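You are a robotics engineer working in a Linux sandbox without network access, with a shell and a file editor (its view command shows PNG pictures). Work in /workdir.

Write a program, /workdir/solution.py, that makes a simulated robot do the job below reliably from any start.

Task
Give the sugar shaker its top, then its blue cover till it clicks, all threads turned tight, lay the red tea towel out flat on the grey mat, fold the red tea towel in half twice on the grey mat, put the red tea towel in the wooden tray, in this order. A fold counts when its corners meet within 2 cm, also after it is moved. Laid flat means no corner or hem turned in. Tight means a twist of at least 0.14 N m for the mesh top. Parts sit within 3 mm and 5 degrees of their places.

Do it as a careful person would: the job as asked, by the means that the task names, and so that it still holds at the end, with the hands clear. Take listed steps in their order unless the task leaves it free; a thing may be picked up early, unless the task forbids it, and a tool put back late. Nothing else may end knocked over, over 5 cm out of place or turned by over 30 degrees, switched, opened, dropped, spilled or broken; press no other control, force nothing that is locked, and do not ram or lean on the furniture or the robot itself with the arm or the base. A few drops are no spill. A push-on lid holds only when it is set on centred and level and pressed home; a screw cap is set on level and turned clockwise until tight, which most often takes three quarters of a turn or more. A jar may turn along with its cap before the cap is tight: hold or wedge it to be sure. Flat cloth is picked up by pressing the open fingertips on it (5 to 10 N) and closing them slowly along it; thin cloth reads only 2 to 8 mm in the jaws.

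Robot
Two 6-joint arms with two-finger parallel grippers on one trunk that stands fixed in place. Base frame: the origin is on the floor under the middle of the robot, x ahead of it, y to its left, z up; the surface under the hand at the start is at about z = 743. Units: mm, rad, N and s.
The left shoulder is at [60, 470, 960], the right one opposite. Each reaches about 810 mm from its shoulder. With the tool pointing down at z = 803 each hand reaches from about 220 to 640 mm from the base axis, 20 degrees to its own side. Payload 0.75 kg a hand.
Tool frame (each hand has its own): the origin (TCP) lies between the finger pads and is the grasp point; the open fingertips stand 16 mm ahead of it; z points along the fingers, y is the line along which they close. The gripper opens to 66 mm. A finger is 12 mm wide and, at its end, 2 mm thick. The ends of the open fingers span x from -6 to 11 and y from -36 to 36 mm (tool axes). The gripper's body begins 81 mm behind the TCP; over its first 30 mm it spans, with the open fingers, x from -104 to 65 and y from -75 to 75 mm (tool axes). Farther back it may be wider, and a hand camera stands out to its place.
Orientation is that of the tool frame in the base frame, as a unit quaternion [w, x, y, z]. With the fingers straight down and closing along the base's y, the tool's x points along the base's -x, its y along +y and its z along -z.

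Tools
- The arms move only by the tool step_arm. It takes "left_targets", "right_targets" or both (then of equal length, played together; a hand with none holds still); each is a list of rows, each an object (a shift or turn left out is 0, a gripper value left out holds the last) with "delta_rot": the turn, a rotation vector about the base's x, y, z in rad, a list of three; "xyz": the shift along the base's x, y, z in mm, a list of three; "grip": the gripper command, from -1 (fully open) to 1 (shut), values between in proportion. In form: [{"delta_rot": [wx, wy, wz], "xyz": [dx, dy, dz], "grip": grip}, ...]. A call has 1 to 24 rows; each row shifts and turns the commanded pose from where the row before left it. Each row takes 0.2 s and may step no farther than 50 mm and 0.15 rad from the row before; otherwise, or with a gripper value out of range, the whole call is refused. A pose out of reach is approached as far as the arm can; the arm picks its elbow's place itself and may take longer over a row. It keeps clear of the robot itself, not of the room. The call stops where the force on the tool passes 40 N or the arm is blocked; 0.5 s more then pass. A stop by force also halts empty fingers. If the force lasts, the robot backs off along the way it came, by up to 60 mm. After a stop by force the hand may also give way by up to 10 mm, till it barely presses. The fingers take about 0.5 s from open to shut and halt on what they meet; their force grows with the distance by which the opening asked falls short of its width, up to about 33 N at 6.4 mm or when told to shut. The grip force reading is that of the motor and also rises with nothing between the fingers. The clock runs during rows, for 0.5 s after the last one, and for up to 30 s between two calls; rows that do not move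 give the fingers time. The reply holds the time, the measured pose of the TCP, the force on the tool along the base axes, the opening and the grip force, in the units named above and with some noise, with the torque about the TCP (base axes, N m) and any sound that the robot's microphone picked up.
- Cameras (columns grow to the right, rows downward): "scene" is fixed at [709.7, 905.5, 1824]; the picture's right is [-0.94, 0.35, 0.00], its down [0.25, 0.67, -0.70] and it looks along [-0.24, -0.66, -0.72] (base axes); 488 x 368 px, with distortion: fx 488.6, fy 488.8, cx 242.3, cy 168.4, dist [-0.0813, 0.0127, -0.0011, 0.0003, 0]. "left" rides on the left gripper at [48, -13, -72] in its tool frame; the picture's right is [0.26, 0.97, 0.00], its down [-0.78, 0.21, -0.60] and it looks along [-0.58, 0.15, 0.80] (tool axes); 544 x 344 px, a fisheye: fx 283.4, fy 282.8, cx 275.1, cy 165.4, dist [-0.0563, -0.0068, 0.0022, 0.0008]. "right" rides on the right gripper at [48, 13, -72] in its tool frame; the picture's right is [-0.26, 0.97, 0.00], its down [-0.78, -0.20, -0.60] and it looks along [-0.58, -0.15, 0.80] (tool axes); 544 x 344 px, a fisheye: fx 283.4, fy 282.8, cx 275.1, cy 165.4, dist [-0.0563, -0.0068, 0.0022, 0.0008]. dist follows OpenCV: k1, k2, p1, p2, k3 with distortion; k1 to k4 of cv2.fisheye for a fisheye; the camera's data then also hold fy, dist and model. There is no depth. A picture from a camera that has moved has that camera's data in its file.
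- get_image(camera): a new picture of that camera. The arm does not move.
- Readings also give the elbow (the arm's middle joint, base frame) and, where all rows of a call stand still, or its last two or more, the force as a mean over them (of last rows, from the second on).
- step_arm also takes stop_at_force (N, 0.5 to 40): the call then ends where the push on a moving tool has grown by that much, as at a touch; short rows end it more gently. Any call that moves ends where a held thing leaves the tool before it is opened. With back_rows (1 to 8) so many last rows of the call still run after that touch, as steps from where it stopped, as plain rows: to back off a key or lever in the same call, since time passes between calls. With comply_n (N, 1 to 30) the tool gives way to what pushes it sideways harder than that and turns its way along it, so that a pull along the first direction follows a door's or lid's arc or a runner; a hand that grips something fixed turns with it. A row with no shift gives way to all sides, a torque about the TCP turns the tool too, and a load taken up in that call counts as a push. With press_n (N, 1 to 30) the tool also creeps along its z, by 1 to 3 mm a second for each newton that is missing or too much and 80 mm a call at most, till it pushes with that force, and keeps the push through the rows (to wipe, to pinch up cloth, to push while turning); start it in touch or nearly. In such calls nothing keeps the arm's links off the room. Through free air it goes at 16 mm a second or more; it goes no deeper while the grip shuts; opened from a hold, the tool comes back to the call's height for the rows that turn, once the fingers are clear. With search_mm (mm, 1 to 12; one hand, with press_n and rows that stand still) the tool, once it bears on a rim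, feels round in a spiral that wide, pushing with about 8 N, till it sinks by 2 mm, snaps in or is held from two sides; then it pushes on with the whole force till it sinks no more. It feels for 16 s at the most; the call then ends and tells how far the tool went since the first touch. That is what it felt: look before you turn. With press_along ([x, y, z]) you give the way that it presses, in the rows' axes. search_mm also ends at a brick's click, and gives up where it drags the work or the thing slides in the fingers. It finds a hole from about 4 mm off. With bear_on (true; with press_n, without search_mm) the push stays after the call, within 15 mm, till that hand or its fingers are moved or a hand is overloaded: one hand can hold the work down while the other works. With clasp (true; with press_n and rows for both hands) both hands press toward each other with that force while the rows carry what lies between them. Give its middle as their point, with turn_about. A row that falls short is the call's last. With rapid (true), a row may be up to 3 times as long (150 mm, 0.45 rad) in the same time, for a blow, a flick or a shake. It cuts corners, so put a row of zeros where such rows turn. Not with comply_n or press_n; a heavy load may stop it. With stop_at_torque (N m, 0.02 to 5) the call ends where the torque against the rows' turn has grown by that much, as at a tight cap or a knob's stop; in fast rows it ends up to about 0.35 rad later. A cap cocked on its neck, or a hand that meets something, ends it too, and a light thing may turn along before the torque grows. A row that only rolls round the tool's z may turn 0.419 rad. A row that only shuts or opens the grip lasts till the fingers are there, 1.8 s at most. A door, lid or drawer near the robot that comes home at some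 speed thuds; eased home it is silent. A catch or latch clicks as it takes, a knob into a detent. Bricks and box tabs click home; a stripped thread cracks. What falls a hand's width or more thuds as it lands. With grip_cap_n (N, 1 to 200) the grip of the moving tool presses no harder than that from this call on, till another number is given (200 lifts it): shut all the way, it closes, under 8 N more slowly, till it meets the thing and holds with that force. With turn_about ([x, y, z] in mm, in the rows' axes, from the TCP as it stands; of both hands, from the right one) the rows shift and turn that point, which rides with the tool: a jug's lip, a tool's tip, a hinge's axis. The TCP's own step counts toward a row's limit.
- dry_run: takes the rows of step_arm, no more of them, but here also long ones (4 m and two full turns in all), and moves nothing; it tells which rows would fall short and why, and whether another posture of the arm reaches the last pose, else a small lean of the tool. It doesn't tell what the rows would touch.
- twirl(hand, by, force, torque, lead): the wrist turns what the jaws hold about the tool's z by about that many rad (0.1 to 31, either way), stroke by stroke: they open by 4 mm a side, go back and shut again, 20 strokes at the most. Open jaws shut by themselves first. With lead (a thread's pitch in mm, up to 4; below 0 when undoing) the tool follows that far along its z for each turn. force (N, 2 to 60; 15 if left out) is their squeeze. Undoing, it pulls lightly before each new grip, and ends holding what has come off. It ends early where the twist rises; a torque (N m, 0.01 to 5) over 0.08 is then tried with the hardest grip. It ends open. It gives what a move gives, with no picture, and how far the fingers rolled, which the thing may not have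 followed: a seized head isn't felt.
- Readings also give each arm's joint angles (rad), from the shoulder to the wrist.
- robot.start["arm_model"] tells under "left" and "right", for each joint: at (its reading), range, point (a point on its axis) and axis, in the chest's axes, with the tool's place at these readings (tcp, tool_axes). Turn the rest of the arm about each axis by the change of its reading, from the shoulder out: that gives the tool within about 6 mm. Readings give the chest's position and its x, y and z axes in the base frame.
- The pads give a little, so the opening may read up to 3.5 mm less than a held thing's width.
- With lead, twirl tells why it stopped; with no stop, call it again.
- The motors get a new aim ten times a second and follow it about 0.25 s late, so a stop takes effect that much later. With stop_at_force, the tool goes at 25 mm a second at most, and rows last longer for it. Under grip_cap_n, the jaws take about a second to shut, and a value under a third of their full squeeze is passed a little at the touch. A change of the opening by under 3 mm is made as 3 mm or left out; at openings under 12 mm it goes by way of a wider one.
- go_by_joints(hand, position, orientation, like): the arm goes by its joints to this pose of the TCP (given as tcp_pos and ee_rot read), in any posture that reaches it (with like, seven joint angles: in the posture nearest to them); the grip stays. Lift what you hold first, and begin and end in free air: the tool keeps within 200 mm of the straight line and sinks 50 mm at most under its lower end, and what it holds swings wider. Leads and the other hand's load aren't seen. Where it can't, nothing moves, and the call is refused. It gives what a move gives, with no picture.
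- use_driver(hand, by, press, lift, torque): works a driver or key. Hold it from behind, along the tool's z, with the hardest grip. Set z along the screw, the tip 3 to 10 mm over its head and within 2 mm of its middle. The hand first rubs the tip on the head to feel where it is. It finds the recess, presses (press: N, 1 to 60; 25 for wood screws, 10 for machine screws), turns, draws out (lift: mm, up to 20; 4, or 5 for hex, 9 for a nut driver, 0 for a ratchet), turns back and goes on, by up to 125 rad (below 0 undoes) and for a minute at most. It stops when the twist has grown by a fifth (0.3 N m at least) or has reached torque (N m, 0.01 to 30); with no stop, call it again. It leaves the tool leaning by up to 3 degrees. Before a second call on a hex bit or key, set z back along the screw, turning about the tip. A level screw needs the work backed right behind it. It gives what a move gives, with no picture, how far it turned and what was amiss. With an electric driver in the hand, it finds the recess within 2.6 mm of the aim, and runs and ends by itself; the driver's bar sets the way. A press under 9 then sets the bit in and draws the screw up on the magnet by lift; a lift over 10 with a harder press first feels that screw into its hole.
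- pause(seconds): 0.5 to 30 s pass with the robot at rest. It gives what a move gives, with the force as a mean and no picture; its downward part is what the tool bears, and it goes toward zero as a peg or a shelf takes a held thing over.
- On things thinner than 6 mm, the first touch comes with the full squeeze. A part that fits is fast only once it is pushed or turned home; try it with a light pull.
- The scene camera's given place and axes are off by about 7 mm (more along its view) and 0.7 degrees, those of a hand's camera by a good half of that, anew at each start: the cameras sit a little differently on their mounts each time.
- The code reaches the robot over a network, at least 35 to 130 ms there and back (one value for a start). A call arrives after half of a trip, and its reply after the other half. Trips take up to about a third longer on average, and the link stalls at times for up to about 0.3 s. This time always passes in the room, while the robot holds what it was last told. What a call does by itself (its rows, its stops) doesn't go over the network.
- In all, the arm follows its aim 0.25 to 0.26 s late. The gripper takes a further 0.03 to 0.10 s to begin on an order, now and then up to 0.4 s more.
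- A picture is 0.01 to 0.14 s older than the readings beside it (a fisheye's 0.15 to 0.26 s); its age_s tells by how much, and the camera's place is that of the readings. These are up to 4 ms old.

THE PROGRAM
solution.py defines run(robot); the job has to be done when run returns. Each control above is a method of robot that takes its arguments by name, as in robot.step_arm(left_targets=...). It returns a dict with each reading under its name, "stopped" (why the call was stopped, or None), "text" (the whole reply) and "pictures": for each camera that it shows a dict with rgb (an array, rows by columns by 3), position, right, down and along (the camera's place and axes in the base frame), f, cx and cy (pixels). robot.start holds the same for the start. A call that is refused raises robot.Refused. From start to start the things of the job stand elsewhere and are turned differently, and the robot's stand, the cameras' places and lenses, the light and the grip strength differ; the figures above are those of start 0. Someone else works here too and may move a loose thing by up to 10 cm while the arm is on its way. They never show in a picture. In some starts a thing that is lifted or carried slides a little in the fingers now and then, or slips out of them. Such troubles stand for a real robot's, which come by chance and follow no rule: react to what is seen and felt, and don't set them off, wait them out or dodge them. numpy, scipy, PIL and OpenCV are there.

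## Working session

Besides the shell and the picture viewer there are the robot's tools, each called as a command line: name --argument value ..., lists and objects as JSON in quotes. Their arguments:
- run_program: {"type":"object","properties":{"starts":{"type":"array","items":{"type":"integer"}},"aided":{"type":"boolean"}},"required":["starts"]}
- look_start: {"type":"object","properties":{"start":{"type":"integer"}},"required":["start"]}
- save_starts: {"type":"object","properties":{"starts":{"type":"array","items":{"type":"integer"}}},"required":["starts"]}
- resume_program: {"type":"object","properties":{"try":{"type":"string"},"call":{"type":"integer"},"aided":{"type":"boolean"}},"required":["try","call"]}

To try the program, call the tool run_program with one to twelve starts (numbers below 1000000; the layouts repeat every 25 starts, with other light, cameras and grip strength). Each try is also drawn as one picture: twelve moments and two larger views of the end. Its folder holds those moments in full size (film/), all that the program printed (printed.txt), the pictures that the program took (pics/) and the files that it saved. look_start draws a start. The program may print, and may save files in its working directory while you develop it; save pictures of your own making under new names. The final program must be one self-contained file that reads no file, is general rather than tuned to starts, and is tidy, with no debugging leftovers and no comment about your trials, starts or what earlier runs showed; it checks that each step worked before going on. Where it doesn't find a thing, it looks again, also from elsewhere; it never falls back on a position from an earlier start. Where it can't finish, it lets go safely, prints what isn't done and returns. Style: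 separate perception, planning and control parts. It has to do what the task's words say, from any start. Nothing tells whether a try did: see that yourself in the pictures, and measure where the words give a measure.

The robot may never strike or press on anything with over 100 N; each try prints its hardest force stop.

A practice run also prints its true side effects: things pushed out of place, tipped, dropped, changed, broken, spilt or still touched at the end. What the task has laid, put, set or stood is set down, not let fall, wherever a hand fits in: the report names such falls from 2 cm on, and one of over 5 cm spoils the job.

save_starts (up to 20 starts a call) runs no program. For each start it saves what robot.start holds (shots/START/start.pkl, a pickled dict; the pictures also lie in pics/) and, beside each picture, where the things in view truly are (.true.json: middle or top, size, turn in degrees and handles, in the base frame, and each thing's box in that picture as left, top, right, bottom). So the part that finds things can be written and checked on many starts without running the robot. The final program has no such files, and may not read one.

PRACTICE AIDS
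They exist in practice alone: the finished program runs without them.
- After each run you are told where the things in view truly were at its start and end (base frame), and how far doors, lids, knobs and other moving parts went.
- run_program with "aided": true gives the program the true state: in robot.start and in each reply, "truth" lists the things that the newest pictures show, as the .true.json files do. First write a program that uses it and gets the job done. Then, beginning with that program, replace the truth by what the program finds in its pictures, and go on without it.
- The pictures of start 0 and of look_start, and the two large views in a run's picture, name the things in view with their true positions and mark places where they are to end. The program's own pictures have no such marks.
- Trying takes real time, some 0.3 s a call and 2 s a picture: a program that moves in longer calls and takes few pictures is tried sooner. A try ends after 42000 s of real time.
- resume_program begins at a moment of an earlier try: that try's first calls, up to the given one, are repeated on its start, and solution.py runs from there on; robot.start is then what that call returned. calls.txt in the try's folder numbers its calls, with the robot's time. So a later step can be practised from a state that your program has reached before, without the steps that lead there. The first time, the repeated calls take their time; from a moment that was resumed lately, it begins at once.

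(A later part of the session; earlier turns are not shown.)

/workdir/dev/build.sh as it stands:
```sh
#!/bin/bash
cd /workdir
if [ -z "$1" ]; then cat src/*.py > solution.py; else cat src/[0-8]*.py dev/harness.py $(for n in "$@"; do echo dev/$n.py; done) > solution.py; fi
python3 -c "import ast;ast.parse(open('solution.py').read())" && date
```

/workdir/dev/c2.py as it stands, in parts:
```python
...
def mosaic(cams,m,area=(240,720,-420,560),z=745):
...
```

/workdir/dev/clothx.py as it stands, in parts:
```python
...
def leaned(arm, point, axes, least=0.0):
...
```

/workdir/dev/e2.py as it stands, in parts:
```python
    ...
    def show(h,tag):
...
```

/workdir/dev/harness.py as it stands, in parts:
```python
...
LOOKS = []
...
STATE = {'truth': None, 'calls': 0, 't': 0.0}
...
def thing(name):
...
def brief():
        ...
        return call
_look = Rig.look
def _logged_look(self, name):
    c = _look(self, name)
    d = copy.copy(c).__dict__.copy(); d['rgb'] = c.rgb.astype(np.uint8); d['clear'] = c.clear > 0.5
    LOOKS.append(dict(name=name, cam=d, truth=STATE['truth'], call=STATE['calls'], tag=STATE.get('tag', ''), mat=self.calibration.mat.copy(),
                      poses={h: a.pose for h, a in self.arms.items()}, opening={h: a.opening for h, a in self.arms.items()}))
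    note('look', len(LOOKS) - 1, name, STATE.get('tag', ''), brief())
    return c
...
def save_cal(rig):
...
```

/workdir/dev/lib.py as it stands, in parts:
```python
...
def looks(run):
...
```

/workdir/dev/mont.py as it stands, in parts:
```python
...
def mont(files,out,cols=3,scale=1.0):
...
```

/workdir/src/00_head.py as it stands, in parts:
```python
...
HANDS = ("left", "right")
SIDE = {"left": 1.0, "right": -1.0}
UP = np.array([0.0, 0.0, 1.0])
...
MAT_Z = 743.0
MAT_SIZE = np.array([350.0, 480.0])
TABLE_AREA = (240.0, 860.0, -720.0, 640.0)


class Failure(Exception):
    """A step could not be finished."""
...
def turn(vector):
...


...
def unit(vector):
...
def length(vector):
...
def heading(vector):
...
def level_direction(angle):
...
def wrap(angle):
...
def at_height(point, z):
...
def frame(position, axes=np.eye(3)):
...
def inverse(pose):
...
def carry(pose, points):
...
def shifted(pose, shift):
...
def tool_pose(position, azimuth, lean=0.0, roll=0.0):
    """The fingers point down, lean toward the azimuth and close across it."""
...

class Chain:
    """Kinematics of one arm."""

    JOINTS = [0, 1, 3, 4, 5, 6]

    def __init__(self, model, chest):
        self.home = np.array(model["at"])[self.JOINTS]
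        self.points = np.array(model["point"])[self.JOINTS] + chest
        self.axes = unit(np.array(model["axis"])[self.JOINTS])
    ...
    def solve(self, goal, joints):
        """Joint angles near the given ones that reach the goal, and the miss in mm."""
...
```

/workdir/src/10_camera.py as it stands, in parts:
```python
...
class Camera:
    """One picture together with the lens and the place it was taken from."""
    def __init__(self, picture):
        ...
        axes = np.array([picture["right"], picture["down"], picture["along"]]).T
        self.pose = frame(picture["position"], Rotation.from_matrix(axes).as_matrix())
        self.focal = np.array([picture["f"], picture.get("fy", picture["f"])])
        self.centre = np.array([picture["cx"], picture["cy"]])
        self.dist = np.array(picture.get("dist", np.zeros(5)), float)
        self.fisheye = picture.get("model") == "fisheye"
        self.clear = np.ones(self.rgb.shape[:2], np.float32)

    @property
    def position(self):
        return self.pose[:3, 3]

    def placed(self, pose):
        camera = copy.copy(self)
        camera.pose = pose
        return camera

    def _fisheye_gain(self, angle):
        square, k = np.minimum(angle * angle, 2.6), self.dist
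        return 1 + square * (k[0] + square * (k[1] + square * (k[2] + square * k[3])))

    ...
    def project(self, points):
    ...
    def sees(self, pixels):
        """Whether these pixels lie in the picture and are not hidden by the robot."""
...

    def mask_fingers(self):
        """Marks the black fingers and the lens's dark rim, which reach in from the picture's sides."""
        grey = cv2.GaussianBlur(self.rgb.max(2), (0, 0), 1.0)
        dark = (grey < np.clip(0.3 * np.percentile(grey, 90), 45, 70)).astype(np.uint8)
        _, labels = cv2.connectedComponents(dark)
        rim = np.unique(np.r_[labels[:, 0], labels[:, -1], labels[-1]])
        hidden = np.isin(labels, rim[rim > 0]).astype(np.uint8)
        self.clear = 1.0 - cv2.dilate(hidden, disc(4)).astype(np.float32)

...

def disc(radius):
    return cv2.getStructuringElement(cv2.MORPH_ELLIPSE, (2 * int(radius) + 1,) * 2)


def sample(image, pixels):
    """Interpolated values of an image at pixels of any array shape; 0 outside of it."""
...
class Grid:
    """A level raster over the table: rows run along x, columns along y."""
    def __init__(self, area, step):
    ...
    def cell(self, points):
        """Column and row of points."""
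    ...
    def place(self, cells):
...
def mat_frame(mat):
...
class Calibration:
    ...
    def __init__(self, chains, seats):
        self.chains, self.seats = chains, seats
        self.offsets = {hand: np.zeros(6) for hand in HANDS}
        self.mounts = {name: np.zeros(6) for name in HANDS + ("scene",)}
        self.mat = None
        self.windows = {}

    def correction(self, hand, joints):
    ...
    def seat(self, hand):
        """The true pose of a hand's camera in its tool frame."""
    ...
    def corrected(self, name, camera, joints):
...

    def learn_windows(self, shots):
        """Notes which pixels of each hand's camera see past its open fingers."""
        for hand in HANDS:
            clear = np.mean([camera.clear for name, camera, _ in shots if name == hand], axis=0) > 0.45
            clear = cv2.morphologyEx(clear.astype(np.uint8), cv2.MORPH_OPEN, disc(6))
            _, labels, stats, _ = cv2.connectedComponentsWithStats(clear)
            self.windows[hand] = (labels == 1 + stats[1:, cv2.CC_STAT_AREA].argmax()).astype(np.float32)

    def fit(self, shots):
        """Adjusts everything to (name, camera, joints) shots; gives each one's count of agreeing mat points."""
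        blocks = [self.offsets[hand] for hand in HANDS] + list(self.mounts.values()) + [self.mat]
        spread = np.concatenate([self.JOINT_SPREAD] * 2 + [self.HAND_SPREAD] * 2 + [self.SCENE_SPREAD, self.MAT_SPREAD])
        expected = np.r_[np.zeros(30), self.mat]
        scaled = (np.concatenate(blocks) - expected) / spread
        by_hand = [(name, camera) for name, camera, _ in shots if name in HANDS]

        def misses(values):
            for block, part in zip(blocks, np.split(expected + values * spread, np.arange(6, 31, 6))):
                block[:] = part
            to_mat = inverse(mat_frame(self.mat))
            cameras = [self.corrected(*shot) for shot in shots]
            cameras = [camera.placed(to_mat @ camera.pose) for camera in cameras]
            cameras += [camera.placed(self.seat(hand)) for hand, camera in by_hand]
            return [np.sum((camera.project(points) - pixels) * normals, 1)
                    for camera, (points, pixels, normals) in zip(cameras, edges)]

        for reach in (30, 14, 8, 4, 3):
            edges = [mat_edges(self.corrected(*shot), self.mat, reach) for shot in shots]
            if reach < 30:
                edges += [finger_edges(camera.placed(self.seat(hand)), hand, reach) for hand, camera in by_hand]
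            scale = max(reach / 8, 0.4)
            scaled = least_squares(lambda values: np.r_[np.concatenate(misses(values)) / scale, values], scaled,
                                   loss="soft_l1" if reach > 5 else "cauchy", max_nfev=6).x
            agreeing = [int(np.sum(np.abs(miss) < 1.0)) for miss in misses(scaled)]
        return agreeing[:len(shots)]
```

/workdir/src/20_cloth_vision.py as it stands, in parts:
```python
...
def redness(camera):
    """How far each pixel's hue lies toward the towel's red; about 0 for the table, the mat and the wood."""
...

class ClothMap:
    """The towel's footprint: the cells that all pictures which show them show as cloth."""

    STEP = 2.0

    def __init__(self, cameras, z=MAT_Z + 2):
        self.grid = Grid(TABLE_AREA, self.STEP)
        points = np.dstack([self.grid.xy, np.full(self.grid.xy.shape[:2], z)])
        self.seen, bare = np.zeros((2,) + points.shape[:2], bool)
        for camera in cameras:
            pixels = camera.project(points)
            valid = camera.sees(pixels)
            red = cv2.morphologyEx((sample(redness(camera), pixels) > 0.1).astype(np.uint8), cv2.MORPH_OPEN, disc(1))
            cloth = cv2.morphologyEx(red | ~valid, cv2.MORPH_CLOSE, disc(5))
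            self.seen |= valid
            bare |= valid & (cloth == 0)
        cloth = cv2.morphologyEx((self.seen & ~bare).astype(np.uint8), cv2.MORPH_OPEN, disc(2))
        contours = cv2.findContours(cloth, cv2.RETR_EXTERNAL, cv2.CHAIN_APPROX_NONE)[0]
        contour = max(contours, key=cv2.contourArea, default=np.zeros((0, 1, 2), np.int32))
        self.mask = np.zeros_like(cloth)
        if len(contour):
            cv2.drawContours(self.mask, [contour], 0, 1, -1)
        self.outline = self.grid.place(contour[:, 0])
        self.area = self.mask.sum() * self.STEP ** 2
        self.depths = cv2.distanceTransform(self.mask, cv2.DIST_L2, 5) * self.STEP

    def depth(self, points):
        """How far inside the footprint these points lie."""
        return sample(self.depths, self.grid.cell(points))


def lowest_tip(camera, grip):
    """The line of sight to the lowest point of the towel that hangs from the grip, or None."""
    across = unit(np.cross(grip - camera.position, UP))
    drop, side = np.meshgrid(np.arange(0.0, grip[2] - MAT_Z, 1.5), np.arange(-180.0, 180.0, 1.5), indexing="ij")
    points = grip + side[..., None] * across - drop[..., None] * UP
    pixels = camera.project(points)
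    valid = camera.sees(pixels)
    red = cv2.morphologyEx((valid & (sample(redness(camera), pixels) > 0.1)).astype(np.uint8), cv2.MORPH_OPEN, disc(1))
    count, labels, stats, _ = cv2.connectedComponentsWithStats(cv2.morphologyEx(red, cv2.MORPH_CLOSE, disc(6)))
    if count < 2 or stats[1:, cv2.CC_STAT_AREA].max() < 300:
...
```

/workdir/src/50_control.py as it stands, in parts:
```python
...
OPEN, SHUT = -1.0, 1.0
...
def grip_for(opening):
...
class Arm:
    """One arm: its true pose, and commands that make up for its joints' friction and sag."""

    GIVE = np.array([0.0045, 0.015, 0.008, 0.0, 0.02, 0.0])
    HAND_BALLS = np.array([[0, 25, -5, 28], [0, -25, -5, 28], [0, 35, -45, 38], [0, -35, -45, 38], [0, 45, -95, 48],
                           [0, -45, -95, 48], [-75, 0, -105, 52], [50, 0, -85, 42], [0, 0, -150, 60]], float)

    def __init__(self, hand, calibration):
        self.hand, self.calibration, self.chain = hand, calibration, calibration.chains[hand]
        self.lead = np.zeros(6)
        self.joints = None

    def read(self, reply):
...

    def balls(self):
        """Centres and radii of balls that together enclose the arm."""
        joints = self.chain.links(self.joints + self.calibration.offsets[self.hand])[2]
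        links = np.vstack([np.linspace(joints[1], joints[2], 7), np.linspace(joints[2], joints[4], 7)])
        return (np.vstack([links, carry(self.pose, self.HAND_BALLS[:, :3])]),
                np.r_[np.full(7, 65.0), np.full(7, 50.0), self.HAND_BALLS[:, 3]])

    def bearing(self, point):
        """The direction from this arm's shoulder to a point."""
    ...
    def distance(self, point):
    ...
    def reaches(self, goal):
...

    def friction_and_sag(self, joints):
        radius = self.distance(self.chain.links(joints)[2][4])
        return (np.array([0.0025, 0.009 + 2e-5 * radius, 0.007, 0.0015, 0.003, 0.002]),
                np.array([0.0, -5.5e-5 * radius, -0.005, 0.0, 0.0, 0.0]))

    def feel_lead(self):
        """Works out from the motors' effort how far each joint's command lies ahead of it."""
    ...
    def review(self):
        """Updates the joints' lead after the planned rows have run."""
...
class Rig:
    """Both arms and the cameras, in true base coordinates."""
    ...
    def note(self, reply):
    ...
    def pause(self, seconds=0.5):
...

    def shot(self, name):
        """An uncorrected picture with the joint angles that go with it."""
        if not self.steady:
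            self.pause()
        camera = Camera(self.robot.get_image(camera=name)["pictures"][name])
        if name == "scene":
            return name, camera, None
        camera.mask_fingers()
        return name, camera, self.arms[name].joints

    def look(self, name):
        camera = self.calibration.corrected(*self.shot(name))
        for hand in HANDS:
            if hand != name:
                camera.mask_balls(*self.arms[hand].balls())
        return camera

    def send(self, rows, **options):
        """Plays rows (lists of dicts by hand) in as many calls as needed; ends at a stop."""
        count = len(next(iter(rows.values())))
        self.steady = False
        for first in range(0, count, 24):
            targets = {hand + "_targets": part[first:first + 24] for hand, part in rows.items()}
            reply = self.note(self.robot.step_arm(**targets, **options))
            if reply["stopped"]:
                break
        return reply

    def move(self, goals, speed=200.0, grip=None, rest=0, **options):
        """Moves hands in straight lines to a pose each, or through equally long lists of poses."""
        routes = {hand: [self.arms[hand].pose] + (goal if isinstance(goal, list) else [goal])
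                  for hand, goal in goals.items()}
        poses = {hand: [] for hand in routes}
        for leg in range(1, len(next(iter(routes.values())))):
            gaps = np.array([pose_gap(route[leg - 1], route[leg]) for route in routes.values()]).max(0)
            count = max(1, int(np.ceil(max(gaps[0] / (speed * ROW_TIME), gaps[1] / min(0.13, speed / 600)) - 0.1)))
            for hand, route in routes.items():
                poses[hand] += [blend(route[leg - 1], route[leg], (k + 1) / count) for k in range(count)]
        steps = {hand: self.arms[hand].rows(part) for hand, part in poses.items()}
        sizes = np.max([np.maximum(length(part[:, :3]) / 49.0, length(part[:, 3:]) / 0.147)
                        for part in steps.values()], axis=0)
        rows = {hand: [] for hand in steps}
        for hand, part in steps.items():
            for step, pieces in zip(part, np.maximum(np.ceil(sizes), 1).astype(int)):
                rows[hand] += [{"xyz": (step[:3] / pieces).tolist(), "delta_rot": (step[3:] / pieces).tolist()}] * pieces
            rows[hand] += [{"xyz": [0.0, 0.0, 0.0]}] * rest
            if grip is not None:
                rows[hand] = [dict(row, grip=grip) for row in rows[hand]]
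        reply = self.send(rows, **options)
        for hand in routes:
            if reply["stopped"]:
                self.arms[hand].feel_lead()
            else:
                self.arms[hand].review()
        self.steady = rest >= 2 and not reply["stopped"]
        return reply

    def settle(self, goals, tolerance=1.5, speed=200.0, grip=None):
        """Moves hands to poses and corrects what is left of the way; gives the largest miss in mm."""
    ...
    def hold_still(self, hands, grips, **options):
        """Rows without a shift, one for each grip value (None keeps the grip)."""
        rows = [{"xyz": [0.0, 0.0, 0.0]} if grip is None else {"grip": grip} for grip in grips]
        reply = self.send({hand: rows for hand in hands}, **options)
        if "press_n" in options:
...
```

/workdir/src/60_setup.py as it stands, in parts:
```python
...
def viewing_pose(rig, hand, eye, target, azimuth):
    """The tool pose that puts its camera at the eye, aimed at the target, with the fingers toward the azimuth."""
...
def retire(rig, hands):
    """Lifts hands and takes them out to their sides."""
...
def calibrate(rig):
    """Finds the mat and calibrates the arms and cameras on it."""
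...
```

View /workdir/view/a.png

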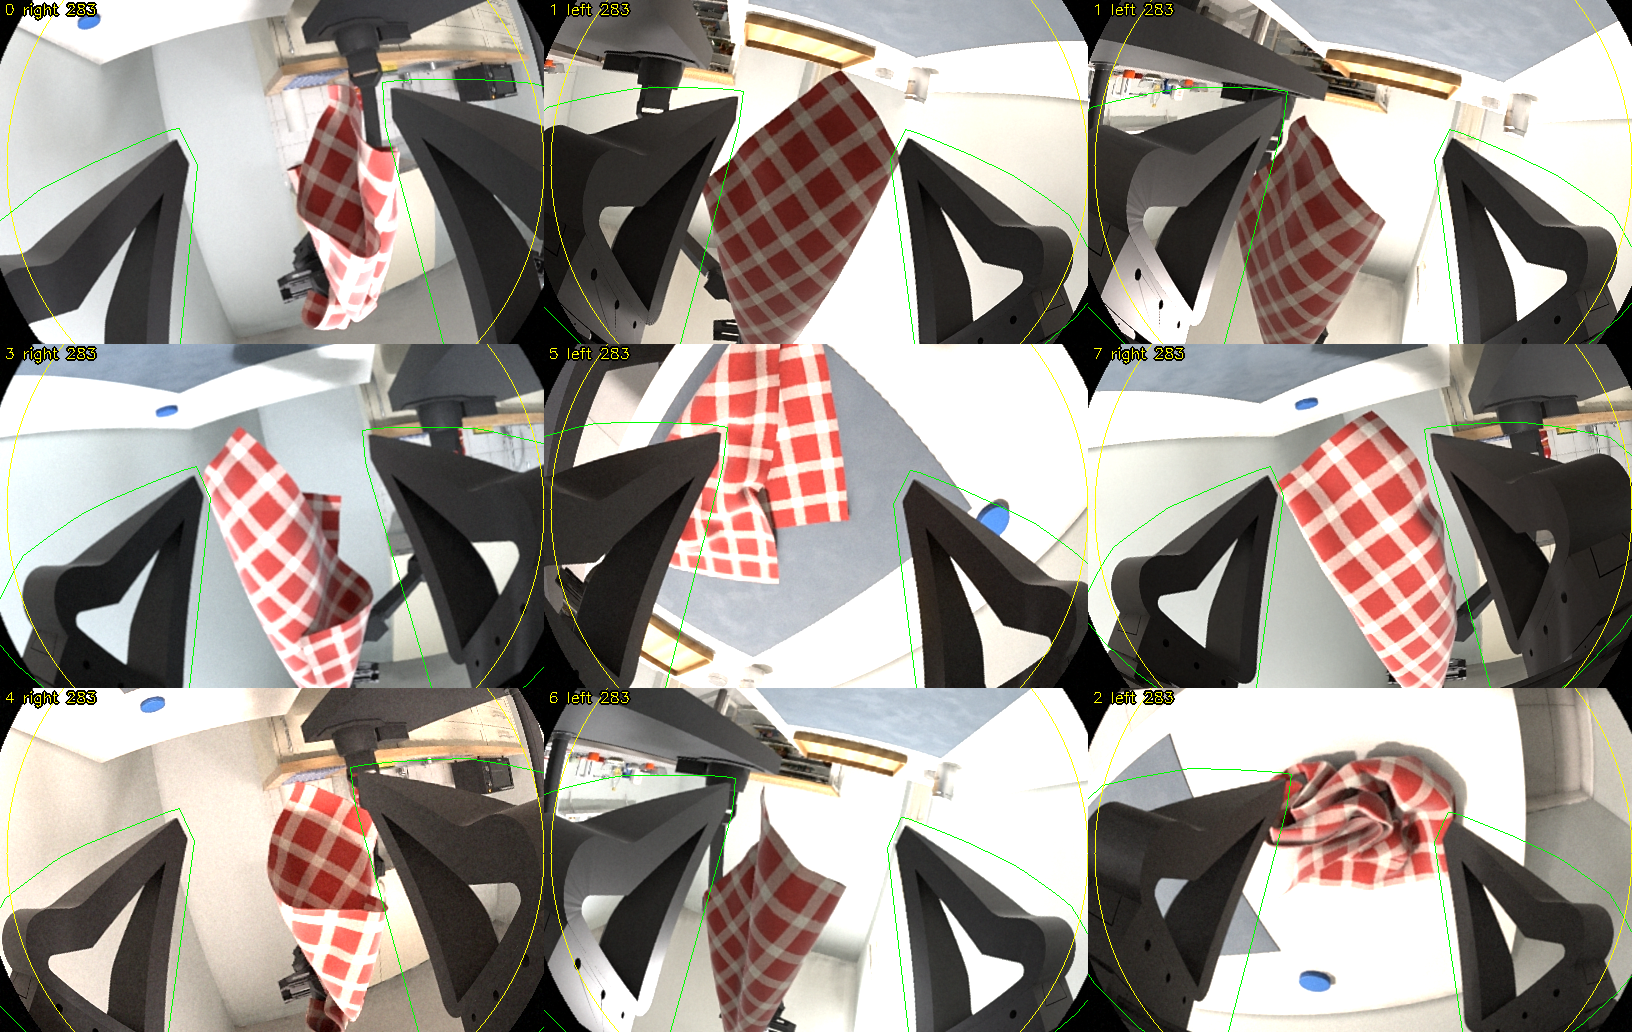

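```bash
cd /workdir && python3 - <<'EOF'
import re
p='src/10_camera.py'; s=open(p).read()
a=s.index('    def mask_fingers(self):'); b=s.index('def disc(radius):')
s=s[:a]+'''    def mask(self, points):
        """Marks what the hull of these points hides."""
        pixels = np.clip(self.project(points), -3000, 3000).astype(np.int32)
        self.clear = cv2.fillPoly(self.clear.copy(), [cv2.convexHull(pixels)], 0.0)

    def mask_fingers(self, tool, opening):
        """Marks the lens's dark rim and the fingers of the tool that carries this camera."""
        self.clear = cv2.circle(np.zeros_like(self.clear), tuple(self.centre.astype(int).tolist()),
                                int(0.95 * self.focal[0]), 1.0, -1)
        edges = np.vstack([np.linspace(a, b, 5) for a, b in itertools.combinations(FINGER_HULL, 2)])
        for side in (1, -1):
            self.mask(carry(tool, (edges + [0, opening / 2, 0]) * [1, side, 1]))

    def mask_balls(self, centres, radii):
        for centre, radius in zip(centres, radii):
            sight = unit(centre - self.position)
            if sight @ self.pose[:3, 2] > 0.2:
                across = radius * unit(np.cross(sight, [0.01, 0.02, 1.0]))
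                self.mask([centre + turn(sight * angle) @ across for angle in np.arange(0, 6.2, 0.52)])


'''+s[b:]
a=s.index('    def learn_windows'); b=s.index('    def fit(self, shots)')
s=s[:a]+s[b:]
s=s.replace("        self.windows = {}\n","")
open(p,'w').write(s)
p='src/00_head.py'; s=open(p).read()
s=s.replace('''TABLE_AREA = (240.0, 860.0, -720.0, 640.0)
''','''TABLE_AREA = (240.0, 860.0, -720.0, 700.0)
TOWEL_SIZE = np.array([245.0, 390.0])

# The hand, in the tool's frame: the point between the fingertips, one finger from its inner face outward,
# and balls (centre and radius) that enclose the whole.
TIP = np.array([3.0, 0.0, 15.0])
FINGER_HULL = np.array([[-3, -1, 15], [10, -1, 15], [10, 3, 15], [-3, 3, 15], [-10, -1, -60], [22, -1, -55],
                        [24, 14, -25], [28, 26, -45], [30, 29, -70], [-10, -1, -80]], float)
HAND_BALLS = np.array([[0, 25, -5, 28], [0, -25, -5, 28], [0, 35, -45, 38], [0, -35, -45, 38], [0, 45, -95, 48],
                       [0, -45, -95, 48], [-75, 0, -105, 52], [50, 0, -85, 42], [0, 0, -150, 60]], float)
''')
s=s.replace('''class Chain:''','''def tip_pose(tip, axes):
    """The pose with these axes that puts the fingertips at a point."""
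    return frame(np.asarray(tip, float) - axes[:3, :3] @ TIP, axes[:3, :3])


def other(hand):
    return HANDS[1 - HANDS.index(hand)]


class Chain:''')
open(p,'w').write(s)
p='src/50_control.py'; s=open(p).read()
a=s.index('    HAND_BALLS = '); b=s.index('\n    def __init__(self, hand, calibration)')
s=s[:a]+s[b:]
s=s.replace('self.HAND_BALLS','HAND_BALLS')
s=s.replace('''    def balls(self):''','''    @property
    def tip(self):
        return carry(self.pose, TIP)

    def balls(self):''')
a=s.index('    def shot(self, name):'); b=s.index('    def send(self')
s=s[:a]+'''    def shot(self, name):
        """An uncorrected picture with the joint angles that go with it."""
        if not self.steady:
            self.pause()
        camera = Camera(self.robot.get_image(camera=name)["pictures"][name])
        if name == "scene":
            return name, camera, None
        camera = camera.placed(self.calibration.seat(name))
        camera.mask_fingers(np.eye(4), self.arms[name].opening)
        return name, camera.placed(self.arms[name].reading @ self.calibration.seats[name]), self.arms[name].joints

    def look(self, name, hide_arms=True):
        camera = self.calibration.corrected(*self.shot(name))
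        for hand in HANDS:
            if hide_arms and hand != name:
                camera.mask_balls(*self.arms[hand].balls())
        return camera

'''+s[b:]
s=s.replace('''    def friction_and_sag(self, joints):''','''    def leaned(self, tip, axes):
        """The pose with the fingertips at a point, leaned outward from these axes as far as the reach asks."""
        hinge = np.cross(level_direction(self.bearing(tip)), UP)
        for lean in np.arange(0.0, 1.7, 0.05):
            pose = tip_pose(tip, turn(hinge * lean) @ axes[:3, :3])
            if self.reaches(pose):
                return pose
        raise Failure(f"a place is out of the {self.hand} arm's reach")

    def friction_and_sag(self, joints):''')
old=s[s.index('        for hand in routes:\n            if reply["stopped"]'):s.index('        self.steady = rest >= 2')]
s=s.replace(old,'''        for hand in routes:
            if not reply["stopped"]:
                self.arms[hand].review()
''')
s=s.replace('''            if reply["stopped"]:
                break
        return reply
''','''            if reply["stopped"]:
                break
        for hand in rows:
            if "press_n" in options or "measured one" in (reply["stopped"] or ""):
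                self.arms[hand].lead = np.zeros(6)
            elif reply["stopped"]:
                self.arms[hand].feel_lead()
        return reply
''')
old=s[s.index('        reply = self.send({hand: rows for hand in hands}, **options)'):]
s=s.replace(old,'''        return self.send({hand: rows for hand in hands}, **options)
''')
open(p,'w').write(s)
p='dev/harness.py'; s=open(p).read()
s=s.replace("def _logged_look(self, name):\n    c = _look(self, name)","def _logged_look(self, name, **kw):\n    c = _look(self, name, **kw)")
s=s.replace("tag=STATE.get('tag', '')","tag=STATE.get('tag') or caller()").replace("name, STATE.get('tag', ''), brief())","name, LOOKS[-1]['tag'], brief())")
s=s.replace("_look = Rig.look","def caller():\n    f = sys._getframe(2)\n    while f.f_code.co_name.startswith('<') or f.f_code.co_name in ('look_down',): f = f.f_back\n    return f.f_code.co_name\n_look = Rig.look")
s=s.replace("*extra)","*extra, r['stopped'] and 'STOP:' + r['stopped'] or '')")
open(p,'w').write(s)
EOF
grep -n "stopped" runs/008_start1/log.txt | head -3; cat src/50_control.py | sed -n 95,175p; python3 - <<'EOF'
import json,pickle,numpy as np
from scipy.spatial.transform import Rotation as R
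d=pickle.load(open('/workdir/runs/008_start0/cal.pkl','rb'))
print({k:v for k,v in d['start']['pictures']['left'].items() if k!='rgb'})
EOF
```

```text
62:[65 94s]    . step_arm  [15, 15] 14.0s l p[372.8, 207.2, 826.3] F[0.2, 0.1, -0.7] M[-0.03, 0.08, 0.02] w0.0 g22.2 r p[376.1, -215.9, 837.3] F[0.5, 0.7, -0.4] M[-0.06, 0.0, -0.03] w0.0 g23.3 stopped in row 13 (right hand): the held thing left the tool; the commanded pose is now the measured one
        offsets = self.calibration.offsets[self.hand]
        joints, lead = self.joints, self.lead
        aim = self.chain.pose(joints + lead + self.friction_and_sag(joints)[1])
        steps = []
        for pose in poses:
            wanted = self.chain.solve(pose, joints + offsets)[0] - offsets
            friction, sag = self.friction_and_sag(wanted)
            lead = np.clip(lead + (wanted - joints) * np.maximum(friction / 0.002, 1.0), -friction, friction)
            command = self.chain.pose(wanted + lead + sag)
            steps.append(np.r_[command[:3, 3] - aim[:3, 3], turn_vector(command[:3, :3] @ aim[:3, :3].T)])
            joints, aim = wanted, command
        self.plan = (self.joints, joints, lead)
        return np.array(steps)

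    def review(self):
        """Updates the joints' lead after the planned rows have run."""
        before, wanted, lead = self.plan
        friction = self.friction_and_sag(wanted)[0]
        moved = self.joints - before
        sliding = (np.abs(moved) > 0.004) & (moved * lead > 0)
        self.lead = np.where(sliding, np.sign(lead) * friction,
                             np.clip(lead + wanted - self.joints, -friction, friction))


class Rig:
    """Both arms and the cameras, in true base coordinates."""

    def __init__(self, robot):
        self.robot, start = robot, robot.start
        chest = np.array(start["chest position"])
        chains = {hand: Chain(start["arm_model"][hand], chest) for hand in HANDS}
        seats = {hand: inverse(read_pose(start, hand)) @ Camera(start["pictures"][hand]).pose for hand in HANDS}
        self.calibration = Calibration(chains, seats)
        self.arms = {hand: Arm(hand, self.calibration) for hand in HANDS}
        self.steady = True
        self.note(start)

    def note(self, reply):
        self.reply = reply
        for arm in self.arms.values():
            arm.read(reply)
        return reply

    def pause(self, seconds=0.5):
        self.steady = True
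        return self.note(self.robot.pause(seconds=seconds))

    def shot(self, name):
        """An uncorrected picture with the joint angles that go with it."""
        if not self.steady:
            self.pause()
        camera = Camera(self.robot.get_image(camera=name)["pictures"][name])
        if name == "scene":
            return name, camera, None
        camera = camera.placed(self.calibration.seat(name))
        camera.mask_fingers(np.eye(4), self.arms[name].opening)
        return name, camera.placed(self.arms[name].reading @ self.calibration.seats[name]), self.arms[name].joints

    def look(self, name, hide_arms=True):
        camera = self.calibration.corrected(*self.shot(name))
        for hand in HANDS:
            if hide_arms and hand != name:
                camera.mask_balls(*self.arms[hand].balls())
        return camera

    def send(self, rows, **options):
        """Plays rows (lists of dicts by hand) in as many calls as needed; ends at a stop."""
        count = len(next(iter(rows.values())))
        self.steady = False
        for first in range(0, count, 24):
            targets = {hand + "_targets": part[first:first + 24] for hand, part in rows.items()}
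            reply = self.note(self.robot.step_arm(**targets, **options))
            if reply["stopped"]:
                break
        for hand in rows:
            if "press_n" in options or "measured one" in (reply["stopped"] or ""):
                self.arms[hand].lead = np.zeros(6)
            elif reply["stopped"]:
                self.arms[hand].feel_lead()
        return reply

{'position': array([ 293.2,   85.5, 1055.8]), 'right': array([-0.2566,  0.9664,  0.0133]), 'down': array([0.7777, 0.1983, 0.5964]), 'along': array([ 0.5738,  0.1634, -0.8025]), 'f': 283.4, 'cx': 275.1, 'cy': 165.4, 'fy': 282.8, 'dist': array([-0.0563, -0.0068,  0.0022,  0.0008]), 'model': 'fisheye', 'age_s': 0.233}
```

```bash
cd /workdir && python3 - <<'EOF'
p='src/50_control.py'; s=open(p).read()
a=s.index('        camera = camera.placed(self.calibration.seat(name))'); b=s.index('    def look(self')
s=s[:a]+'''        camera.mask_fingers(camera.pose @ inverse(self.calibration.seat(name)), self.arms[name].opening)
        return name, camera, self.arms[name].joints

'''+s[b:]
open(p,'w').write(s)
p='src/20_cloth_vision.py'; s=open(p).read()
a=s.index('class ClothMap:')
s=s[:a]+'''class ClothMap:
    """The towel's footprint (what all pictures that show a cell show as cloth) and the way its stripes run."""

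    STEP = 2.0

    def __init__(self, cameras, z=MAT_Z + 2):
        self.grid = Grid(TABLE_AREA, self.STEP)
        points = np.dstack([self.grid.xy, np.full(self.grid.xy.shape[:2], z)])
        self.seen, bare = np.zeros((2,) + points.shape[:2], bool)
        stripes = np.zeros(points.shape, np.float32)
        for camera in cameras:
            pixels = camera.project(points)
            valid, hue = camera.sees(pixels), sample(redness(camera), pixels)
            red = cv2.morphologyEx((hue > 0.1).astype(np.uint8), cv2.MORPH_OPEN, disc(1))
            cloth = cv2.morphologyEx(red | ~valid, cv2.MORPH_CLOSE, disc(5))
            self.seen |= valid
            bare |= valid & (cloth == 0)
            slope = np.gradient(cv2.GaussianBlur(hue, (0, 0), 1.0))
            angle, weight = 4 * np.arctan2(slope[1], slope[0]), np.hypot(*slope) * cv2.erode(cloth & valid, disc(3))
            stripes += (np.dstack([np.cos(angle), np.sin(angle), np.ones_like(angle)]) * weight[..., None] ** 2)
        stripes = cv2.GaussianBlur(stripes, (0, 0), 5.0)
        self.stripes = stripes[..., :2] / (stripes[..., 2:] + 1e-6)
        cloth = cv2.morphologyEx((self.seen & ~bare).astype(np.uint8), cv2.MORPH_OPEN, disc(1))
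        contours = cv2.findContours(cloth, cv2.RETR_EXTERNAL, cv2.CHAIN_APPROX_NONE)[0]
        contour = max(contours, key=cv2.contourArea, default=np.zeros((0, 1, 2), np.int32))
        self.mask = np.zeros_like(cloth)
        if len(contour):
            cv2.drawContours(self.mask, [contour], 0, 1, -1)
        self.outline = self.grid.place(contour[:, 0])
        self.area = self.mask.sum() * self.STEP ** 2
        self.depths = cv2.distanceTransform(self.mask, cv2.DIST_L2, 5) * self.STEP

    @property
    def centre(self):
        return self.grid.xy[self.mask > 0].mean(0)

    def depth(self, points):
        """How far inside the footprint these points lie."""
        return sample(self.depths, self.grid.cell(points))

    def squareness(self, points, direction):
        """1 where the stripes run along and across the direction, -1 where they run diagonally to it."""
        angle = 4 * heading(direction)
        return sample(self.stripes, self.grid.cell(points)) @ [np.cos(angle), np.sin(angle)]

    def long_hems(self):
        """Long hems that lie on top, the best first: their two ends and the direction into the cloth."""
        vertices = cv2.approxPolyDP(self.outline.astype(np.float32), 4.0, True)[:, 0].astype(float)
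        hems = []
        for start, end in itertools.permutations(vertices, 2):
            along, shortfall = unit(end - start), TOWEL_SIZE[1] - length(end - start)
            inward = np.array([-along[1], along[0]])
            line = np.linspace(start, end, 21)
            if not -20 < shortfall < 50 or self.depth(line[4:-4] + 20 * inward).min() < 5:
                continue
            square = np.sort(self.squareness(line[3:-3] + 22 * inward, along))[:10].mean()
            free = np.mean(self.depth(line - 12 * inward) < 1)
            score = square + 0.3 * free - abs(shortfall) / 100
            if square > 0.3 and free > 0.2:
                hems.append((score, start, end, inward))
        return [hem[1:] for hem in sorted(hems, key=lambda hem: -hem[0])]

    def rectangle(self):
        """The corners of the tightest rectangle round the footprint, and the outline's widest gap to them."""
        corners = cv2.boxPoints(cv2.minAreaRect(self.outline.astype(np.float32))).astype(float)
        rim = np.vstack([np.linspace(a, b, 30) for a, b in zip(corners, np.roll(corners, 1, 0))])
        return corners, length(rim[:, None] - self.outline).min(1).max()


def lowest_tip(camera, grip):
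    """A guess at the lowest point of the towel that hangs from the grip and its width just above, or None."""
    step, across = 1.5, unit(np.cross(grip - camera.position, UP))
    drop, side = np.meshgrid(np.arange(0.0, grip[2] - MAT_Z, step), np.arange(-180.0, 180.0, step), indexing="ij")
    points = grip + side[..., None] * across - drop[..., None] * UP
    pixels = camera.project(points)
    valid = camera.sees(pixels)
    red = cv2.morphologyEx((valid & (sample(redness(camera), pixels) > 0.1)).astype(np.uint8), cv2.MORPH_OPEN, disc(1))
    count, labels, stats, _ = cv2.connectedComponentsWithStats(cv2.morphologyEx(red, cv2.MORPH_CLOSE, disc(6)))
    if count < 2 or stats[1:, cv2.CC_STAT_AREA].max() < 300:
        return None
    towel = labels == 1 + stats[1:, cv2.CC_STAT_AREA].argmax()
    rows, columns = np.nonzero(towel)
    row, column = rows.max(), int(np.median(columns[rows >= rows.max() - 1]))
    if row + 5 > len(valid) or not valid[row:row + 5, max(column - 4, 0):column + 5].all():
        return None
    _, parts = cv2.connectedComponents(towel[max(row - 17, 0):row + 1].astype(np.uint8))
    own = parts[-1][towel[row]][0]
    return points[row, column], step * np.sum(parts[0] == own)


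def meeting_point(eyes, guesses):
    """The point nearest to the lines of sight from the eyes through the guesses."""
    normal, moment = np.zeros((3, 3)), np.zeros(3)
    for eye, guess in zip(eyes, guesses):
        ray = unit(guess - eye)
        weight = (np.eye(3) - 0.999 * np.outer(ray, ray)) / length(guess - eye) ** 2
        normal, moment = normal + weight, moment + weight @ guess
    return np.linalg.solve(normal, moment)


def sheet_heading(headings, widths):
    """The heading of an upright sheet that looks this wide along these headings."""
    candidates = np.radians(np.arange(0.0, 180.0, 3.0))
    shown = np.abs(np.sin(np.array(headings) - candidates[:, None]))
    return candidates[np.argmax(shown @ widths / length(shown))]
'''
open(p,'w').write(s)
EOF
cat > src/70_spread.py <<'EOF'

# ======================================================================================
# Planning: handling cloth
# ======================================================================================

PINCH_OPENING = 44.0
PINCH_FORCE = 7.0
THINNEST_GRIP = 0.8


def holds_cloth(arm):
    return THINNEST_GRIP < arm.opening < 25.0


def look_down(rig, hand, target, height, swing=0.0):
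    """A picture of a place on the table from above."""
    arm = rig.arms[hand]
    azimuth = arm.bearing(target) + swing
    target = at_height(target, MAT_Z)
    for setback in (0.35, 0.6, 0.9, 1.3):
        eye = target + height * (UP - setback * level_direction(azimuth))
        pose = viewing_pose(rig, hand, eye, target + 0.1 * height * level_direction(azimuth), azimuth)
        if arm.reaches(pose):
            break
    rig.move({hand: pose}, grip=OPEN, rest=3)
    return rig.look(hand)


def survey(rig):
    """Maps the towel on and round the mat with both hands' cameras."""
    centre = at_height(rig.calibration.mat, MAT_Z)
    goals = {}
    for hand in HANDS:
        pose, side = rig.arms[hand].pose, SIDE[hand]
        goals[hand] = [shifted(pose, UP * max(860 - pose[2, 3], 0)),
                       viewing_pose(rig, hand, centre + [-160, 215 * side, 270], centre + [-90, 20 * side, 0], -0.42 * side)]
    rig.move(goals, grip=OPEN, rest=3)
    return ClothMap([rig.look(hand) for hand in HANDS])


def pinch_pose(arm, point, closing):
    """Both fingertips on the table round a point, closing along a heading; None if out of reach."""
    azimuth = min(closing + np.pi / 2, closing - np.pi / 2, key=lambda angle: abs(wrap(angle - arm.bearing(point))))
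    for lean in np.arange(0.0, 0.85, 0.05):
        pose = tip_pose(at_height(point, MAT_Z + 2), tool_pose(np.zeros(3), azimuth, lean))
        if arm.reaches(shifted(pose, 60 * UP)):
            return pose
    return None


def pinch_near(cloth, arm, target, closings, margin=6.0):
    """The pinch nearest to the target that has both fingertips well on the cloth."""
    offsets = np.mgrid[-90:91:2, -90:91:2].reshape(2, -1).T
    choices = []
    for closing in closings:
        pads = np.array(list(itertools.product((-PINCH_OPENING / 2, 0, PINCH_OPENING / 2), (-5, 5))))
        depth = cloth.depth(target[:2] + offsets[:, None] + pads @ turn(closing * UP)[:2, :2].T).min(1)
        cost = length(offsets) + 5 * np.clip(margin - depth, 0, None) + 1000 * (depth < 1)
        choices.append((cost.min(), target[:2] + offsets[cost.argmin()], closing))
    for cost, point, closing in sorted(choices, key=lambda choice: choice[0]):
        pose = pinch_pose(arm, point, closing) if cost < 1000 else None
        if pose is not None:
            return pose
    raise Failure("the towel offers no hold within reach")


def pinch(rig, hand, pose):
    """Presses the open fingertips on the cloth and closes them slowly along it."""
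    arm, open_grip = rig.arms[hand], grip_for(PINCH_OPENING)
    rig.move({hand: shifted(pose, 60 * UP)}, grip=open_grip)
    rig.settle({hand: shifted(pose, 20 * UP)}, tolerance=2.5, speed=120.0)
    rig.move({hand: pose}, speed=60.0)
    rig.hold_still([hand], [None] * 4, press_n=PINCH_FORCE)
    rig.hold_still([hand], [None, *np.linspace(open_grip, SHUT, 5)[1:], SHUT], press_n=PINCH_FORCE)
    if not holds_cloth(arm):
        raise Failure("the fingers closed beside the towel")


def carry_cloth(rig, goals, holding, speed=170.0, **options):
    """A move that fails if one of the holding hands loses the towel."""
    reply = rig.move(goals, speed=speed, **options)
    if not all(holds_cloth(rig.arms[hand]) for hand in holding):
        raise Failure("the towel slipped out of the fingers")
    if reply["stopped"]:
        rig.move({hand: goal[-1] if isinstance(goal, list) else goal for hand, goal in goals.items()}, speed=speed)


def let_go(rig, hands, opening=PINCH_OPENING):
    rig.hold_still(hands, [grip_for(opening)])
    rig.move({hand: rig.arms[hand].leaned(rig.arms[hand].tip + 70 * UP, rig.arms[hand].pose) for hand in hands},
             speed=120.0)


# ======================================================================================
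# Planning: spreading the towel
# ======================================================================================

HANG_POINT = np.array([390.0, 0.0, 1310.0])
CATCH_INSET = 20.0


def facing(hand, tip, lean, inward=np.pi / 2):
    """A pose in which the hand points from its own side toward the other hand's."""
    return tip_pose(tip, tool_pose(np.zeros(3), -SIDE[hand] * inward, lean))


def side_by_side(x, y, z, span, lean):
    return {hand: facing(hand, [x, y + SIDE[hand] * span / 2, z], lean) for hand in HANDS}


def through(*stations):
    return {hand: [station[hand] for station in stations] for hand in stations[0]}


def catch_lowest_corner(rig, holder):
    """Takes the hanging towel's lowest corner edge-on with the free hand; gives its distance from the grip."""
    catcher = other(holder)
    eyes, guesses, widths = [], [], []

    def turns(share):
        return np.radians(10 + 85 * share), np.radians(80 + 40 * share)

    def towel_frame(share):
        return frame(HANG_POINT, turn(-SIDE[holder] * turns(share)[0] * UP))

    def catching(share, tip, setback, lean):
        pose = facing(catcher, carry(towel_frame(share), tip), lean, turns(share)[1])
        return shifted(pose, -setback * unit(at_height(pose[:3, 2], 0)))

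    def sight(share, tip, setback, lean):
        carry_cloth(rig, {holder: facing(holder, HANG_POINT, 1.4, turns(share)[0]),
                          catcher: catching(share, tip + 20 * UP, setback, lean)}, [holder], rest=4)
        camera, to_towel = rig.look(catcher, hide_arms=False), inverse(towel_frame(share))
        found = lowest_tip(camera, at_height(carry(towel_frame(share), tip), HANG_POINT[2]))
        if found is None:
            return tip
        eyes.append(carry(to_towel, camera.position))
        guesses.append(carry(to_towel, found[0]))
        widths.append(found[1] / length(found[0] - camera.position))
        return meeting_point(eyes, guesses)

    rig.hold_still([catcher], [OPEN])
    tip = np.array([0.0, 0.0, -400.0])
    for share in (0.9, 0.5, 0.1):
        tip = sight(share, tip, 170.0, 1.1)
    if len(eyes) < 2:
        raise Failure("the hanging towel's lowest corner was not seen")
    sheet = sheet_heading([heading(tip - eye) for eye in eyes], np.array(widths) * length(tip - np.array(eyes)))
    share = min(np.linspace(0, 1, 21), key=lambda share: abs(np.sin(SIDE[holder] * sum(turns(share)) - sheet)))
    for _ in range(2):
        tip = sight(share, tip, 90.0, 1.3)
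        rig.settle({catcher: catching(share, tip + CATCH_INSET * UP, -14.0, 1.3)}, tolerance=4.0, speed=120.0)
        rig.hold_still([catcher], [SHUT])
        if holds_cloth(rig.arms[catcher]):
            return length(tip)
        rig.hold_still([catcher], [OPEN])
    raise Failure("the hanging towel's lowest corner was missed")


def hand_over(rig, holder, span):
    """Leaves the towel to the other hand, which hangs it up."""
    taker, x = other(holder), HANG_POINT[0]
    carry_cloth(rig, side_by_side(x, 0.0, 1120.0, 0.7 * span, 1.0), [taker])
    rig.hold_still([holder], [OPEN])
    carry_cloth(rig, {holder: facing(holder, [x, SIDE[holder] * 280, 1100], 0.9)}, [taker])
    carry_cloth(rig, {taker: facing(taker, HANG_POINT, 1.4),
                      holder: facing(holder, [x, SIDE[holder] * 280, 1000], 1.0)}, [taker])


def lay_diagonal(rig, span):
    """Stretches the towel between opposite corners and draws it onto the mat, so that all corners show."""
    x, y = rig.calibration.mat[:2]
    carry_cloth(rig, through(side_by_side(HANG_POINT[0], 0.0, 1100.0, 0.7 * span, 1.2),
                             side_by_side(x, y / 2, 1060.0, span, 1.1),
                             side_by_side(x + 110, y, 1000.0, span, 1.0), side_by_side(x + 80, y, 915.0, span, 0.9),
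                             side_by_side(x - 90, y, 780.0, span, 0.7), side_by_side(x - 120, y, 760.0, span, 0.7)), HANDS)
    let_go(rig, HANDS, 30.0)


def open_out(rig, place):
    """Picks the heap up, changes hands at its lowest corners and lays it down half open."""
    holder = min(HANDS, key=lambda hand: rig.arms[hand].distance(place))
    arm = rig.arms[holder]
    retire(rig, [other(holder)])
    heap = ClothMap([look_down(rig, holder, place, 260.0, swing) for swing in (-0.4, 0.4)])
    if heap.area < 5000:
        raise Failure("the towel is not where it was seen")
    end = heap.outline[np.argmax(length(heap.outline - heap.centre))]
    pinch(rig, holder, pinch_near(heap, arm, end, np.radians(np.arange(0, 180, 15)), 10.0))
    carry_cloth(rig, {holder: [arm.leaned(arm.tip + 130 * UP, arm.pose),
                               facing(holder, at_height((arm.tip + HANG_POINT) / 2, 1150.0), 1.0, 1.2),
                               facing(holder, HANG_POINT, 1.4)]}, [holder], grip=SHUT)
    for count in range(4):
        span = catch_lowest_corner(rig, holder)
        if count > 0 and span > TOWEL_SIZE[1]:
            return lay_diagonal(rig, min(span - 10, length(TOWEL_SIZE) - 2 * CATCH_INSET - 12))
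        hand_over(rig, holder, span)
        holder = other(holder)
    raise Failure("no two opposite corners of the towel were caught")


def take_hem(rig, cloth, start, end, inward):
    """Pinches both ends of a hem, each after a close look."""
    ends = dict(zip(HANDS, (start, end) if start[1] > end[1] else (end, start)))
    for hand in HANDS:
        close = ClothMap([look_down(rig, hand, ends[hand], 150.0)])
        pinch(rig, hand, pinch_near(close, rig.arms[hand], ends[hand] + 6 * inward, [heading(end - start)]))


def lay_flat(rig, inward):
    """Lifts the towel by the hem that both hands hold and draws it out over the mat, the same side up."""
    arms, mat = rig.arms, mat_frame(rig.calibration.mat)
    hem = arms["left"].tip - arms["right"].tip
    spin = turn(wrap(heading(mat[:3, 1]) - heading(hem)) * UP)
    axes = {hand: spin @ arms[hand].pose[:3, :3] for hand in HANDS}
    body = np.sign(spin @ at_height(inward, 0) @ mat[:3, 0])
    finish = -20 - body * (TOWEL_SIZE[0] / 2 - 12)

    def station(way, height):
        return {hand: arms[hand].leaned(carry(mat, [finish + body * way, SIDE[hand] * length(hem) / 2, height]),
                                        axes[hand]) for hand in HANDS}

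    lifted = {hand: arms[hand].leaned(arms[hand].tip + 60 * UP, arms[hand].pose) for hand in HANDS}
    carry_cloth(rig, through(lifted, station(170, 220), station(220, 330)), HANDS, grip=SHUT, rest=3)
    carry_cloth(rig, through(station(260, 260), station(230, 195), station(40, 25), station(0, 7)), HANDS)
    let_go(rig, HANDS)


def find_towel(rig):
    """Where the towel lies, roughly."""
    retire(rig, HANDS)
    cloth = ClothMap([rig.look("scene")], MAT_Z + 15)
    if cloth.area < 8000:
        raise Failure("the red towel was not found")
    return cloth.centre


def lies_flat(cloth):
    corners, gap = cloth.rectangle()
    sides = np.sort(length(corners - np.roll(corners, 1, 0)))[[0, 2]]
    return gap < 14 and np.all(np.abs(sides - TOWEL_SIZE) < 14)


def spread_step(rig, cloth):
    for start, end, inward in cloth.long_hems()[:1] if cloth is not None and cloth.area > 40000 else []:
        take_hem(rig, cloth, start, end, inward)
        return lay_flat(rig, inward)
    return open_out(rig, find_towel(rig))
EOF
cat > dev/hooks.py <<'EOF'
def variant():
    import re
    return int(re.search(r'start(\d+)', os.getcwd()).group(1))
def corners():
    return np.array(thing('red tea towel')['own_corners'], float)
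def hook(name, after=None):
    f = globals()[name]
    def g(*a, **k):
        try:
            r = f(*a, **k)
        except Failure as e:
            note('<', name, 'FAILED', e); raise
        note('<', name, after(r, *a) if after else '')
        return r
    globals()[name] = g
def grips(rig):
    return ' '.join(f"{h[0]}:w{a.opening} tip{a.tip.round(1)}" for h, a in rig.arms.items() if a.opening < 30)
hook('pinch', lambda r, rig, hand, pose: f"{hand} aim {carry(pose, TIP)} lean {np.arccos(-pose[2,2]):.2f} {grips(rig)}")
def _caught(r, rig, holder):
    if STATE['truth']: rig.look('scene'); return f"span {r:.0f} {grips(rig)} d {[length(corners() - a.tip).round().tolist() for a in rig.arms.values()]}"
    return f"span {r:.0f} {grips(rig)}"
hook('catch_lowest_corner', _caught)
hook('sheet_heading', lambda r, h, w: f"{np.degrees(r):.0f} from {np.degrees(h)} {w}")
hook('lay_diagonal'); hook('lay_flat')
def safe(rig):
    rig.hold_still(HANDS, [OPEN]); retire(rig, HANDS)
def flatten(rig, tries=6):
    cloth = None
    for k in range(tries):
        try:
            spread_step(rig, cloth)
        except Failure as e:
            note('FAIL', e); safe(rig)
        cloth = survey(rig)
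        if cloth.area > 3000:
            c, gap = cloth.rectangle(); note('SURVEY', cloth.area, length(c - np.roll(c, 1, 0))[:2], round(gap, 1), 'hems', len(cloth.long_hems()), brief().split('towel')[-1])
            if lies_flat(cloth): return cloth
EOF
cat > dev/x4.py <<'EOF'
def experiment(robot):
    rig = Rig(robot); calibrate(rig); save_cal(rig)
    cloth = flatten(rig, 4)
    print('flat' if cloth is not None else 'not flat')
EOF
dev/build.sh hooks x4; cd dev; python3 - <<'EOF'
from c2 import *
ims=[]
for run,tag in (('007_start0','triangle'),('007_start4','triangle'),('007_start2','triangle'),('007_start3','triangle'),('008_start5','flat'),('008_start0','flat')):
    cams=[l['cam'] for l in looks(run) if l['tag']==tag and l['name']!='scene']
    m=ClothMap(cams); im,g=mosaic(cams,m,(240,660,-360,300))
    for p in m.grid.xy[::10,::10].reshape(-1,2):
        if m.depth(p[None])[0]>3:
            z=sample(m.stripes,m.grid.cell(p[None]))[0]; d=level_direction(np.arctan2(z[1],z[0])/4)[:2]*9*length(z)
            cv2.line(im,tuple(g.cell(p-d).astype(int)),tuple(g.cell(p+d).astype(int)),(255,0,0),1)
    H=m.long_hems(); print(run,len(H),[length(h[0]-h[1]).round() for h in H])
    for a,b,n in H[:1]: cv2.line(im,tuple(g.cell(a).astype(int)),tuple(g.cell(b).astype(int)),(0,255,0),2)
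    ims.append(im)
mont(ims,'/workdir/view/a.png',3,0.9)
EOF
```

```text
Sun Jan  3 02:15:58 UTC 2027
007_start0 6 [np.float64(393.0), np.float64(395.0), np.float64(378.0), np.float64(402.0), np.float64(350.0), np.float64(347.0)]
007_start4 7 [np.float64(384.0), np.float64(379.0), np.float64(370.0), np.float64(357.0), np.float64(350.0), np.float64(345.0), np.float64(344.0)]
007_start2 0 []
007_start3 0 []
008_start5 0 []
008_start0 0 []
```

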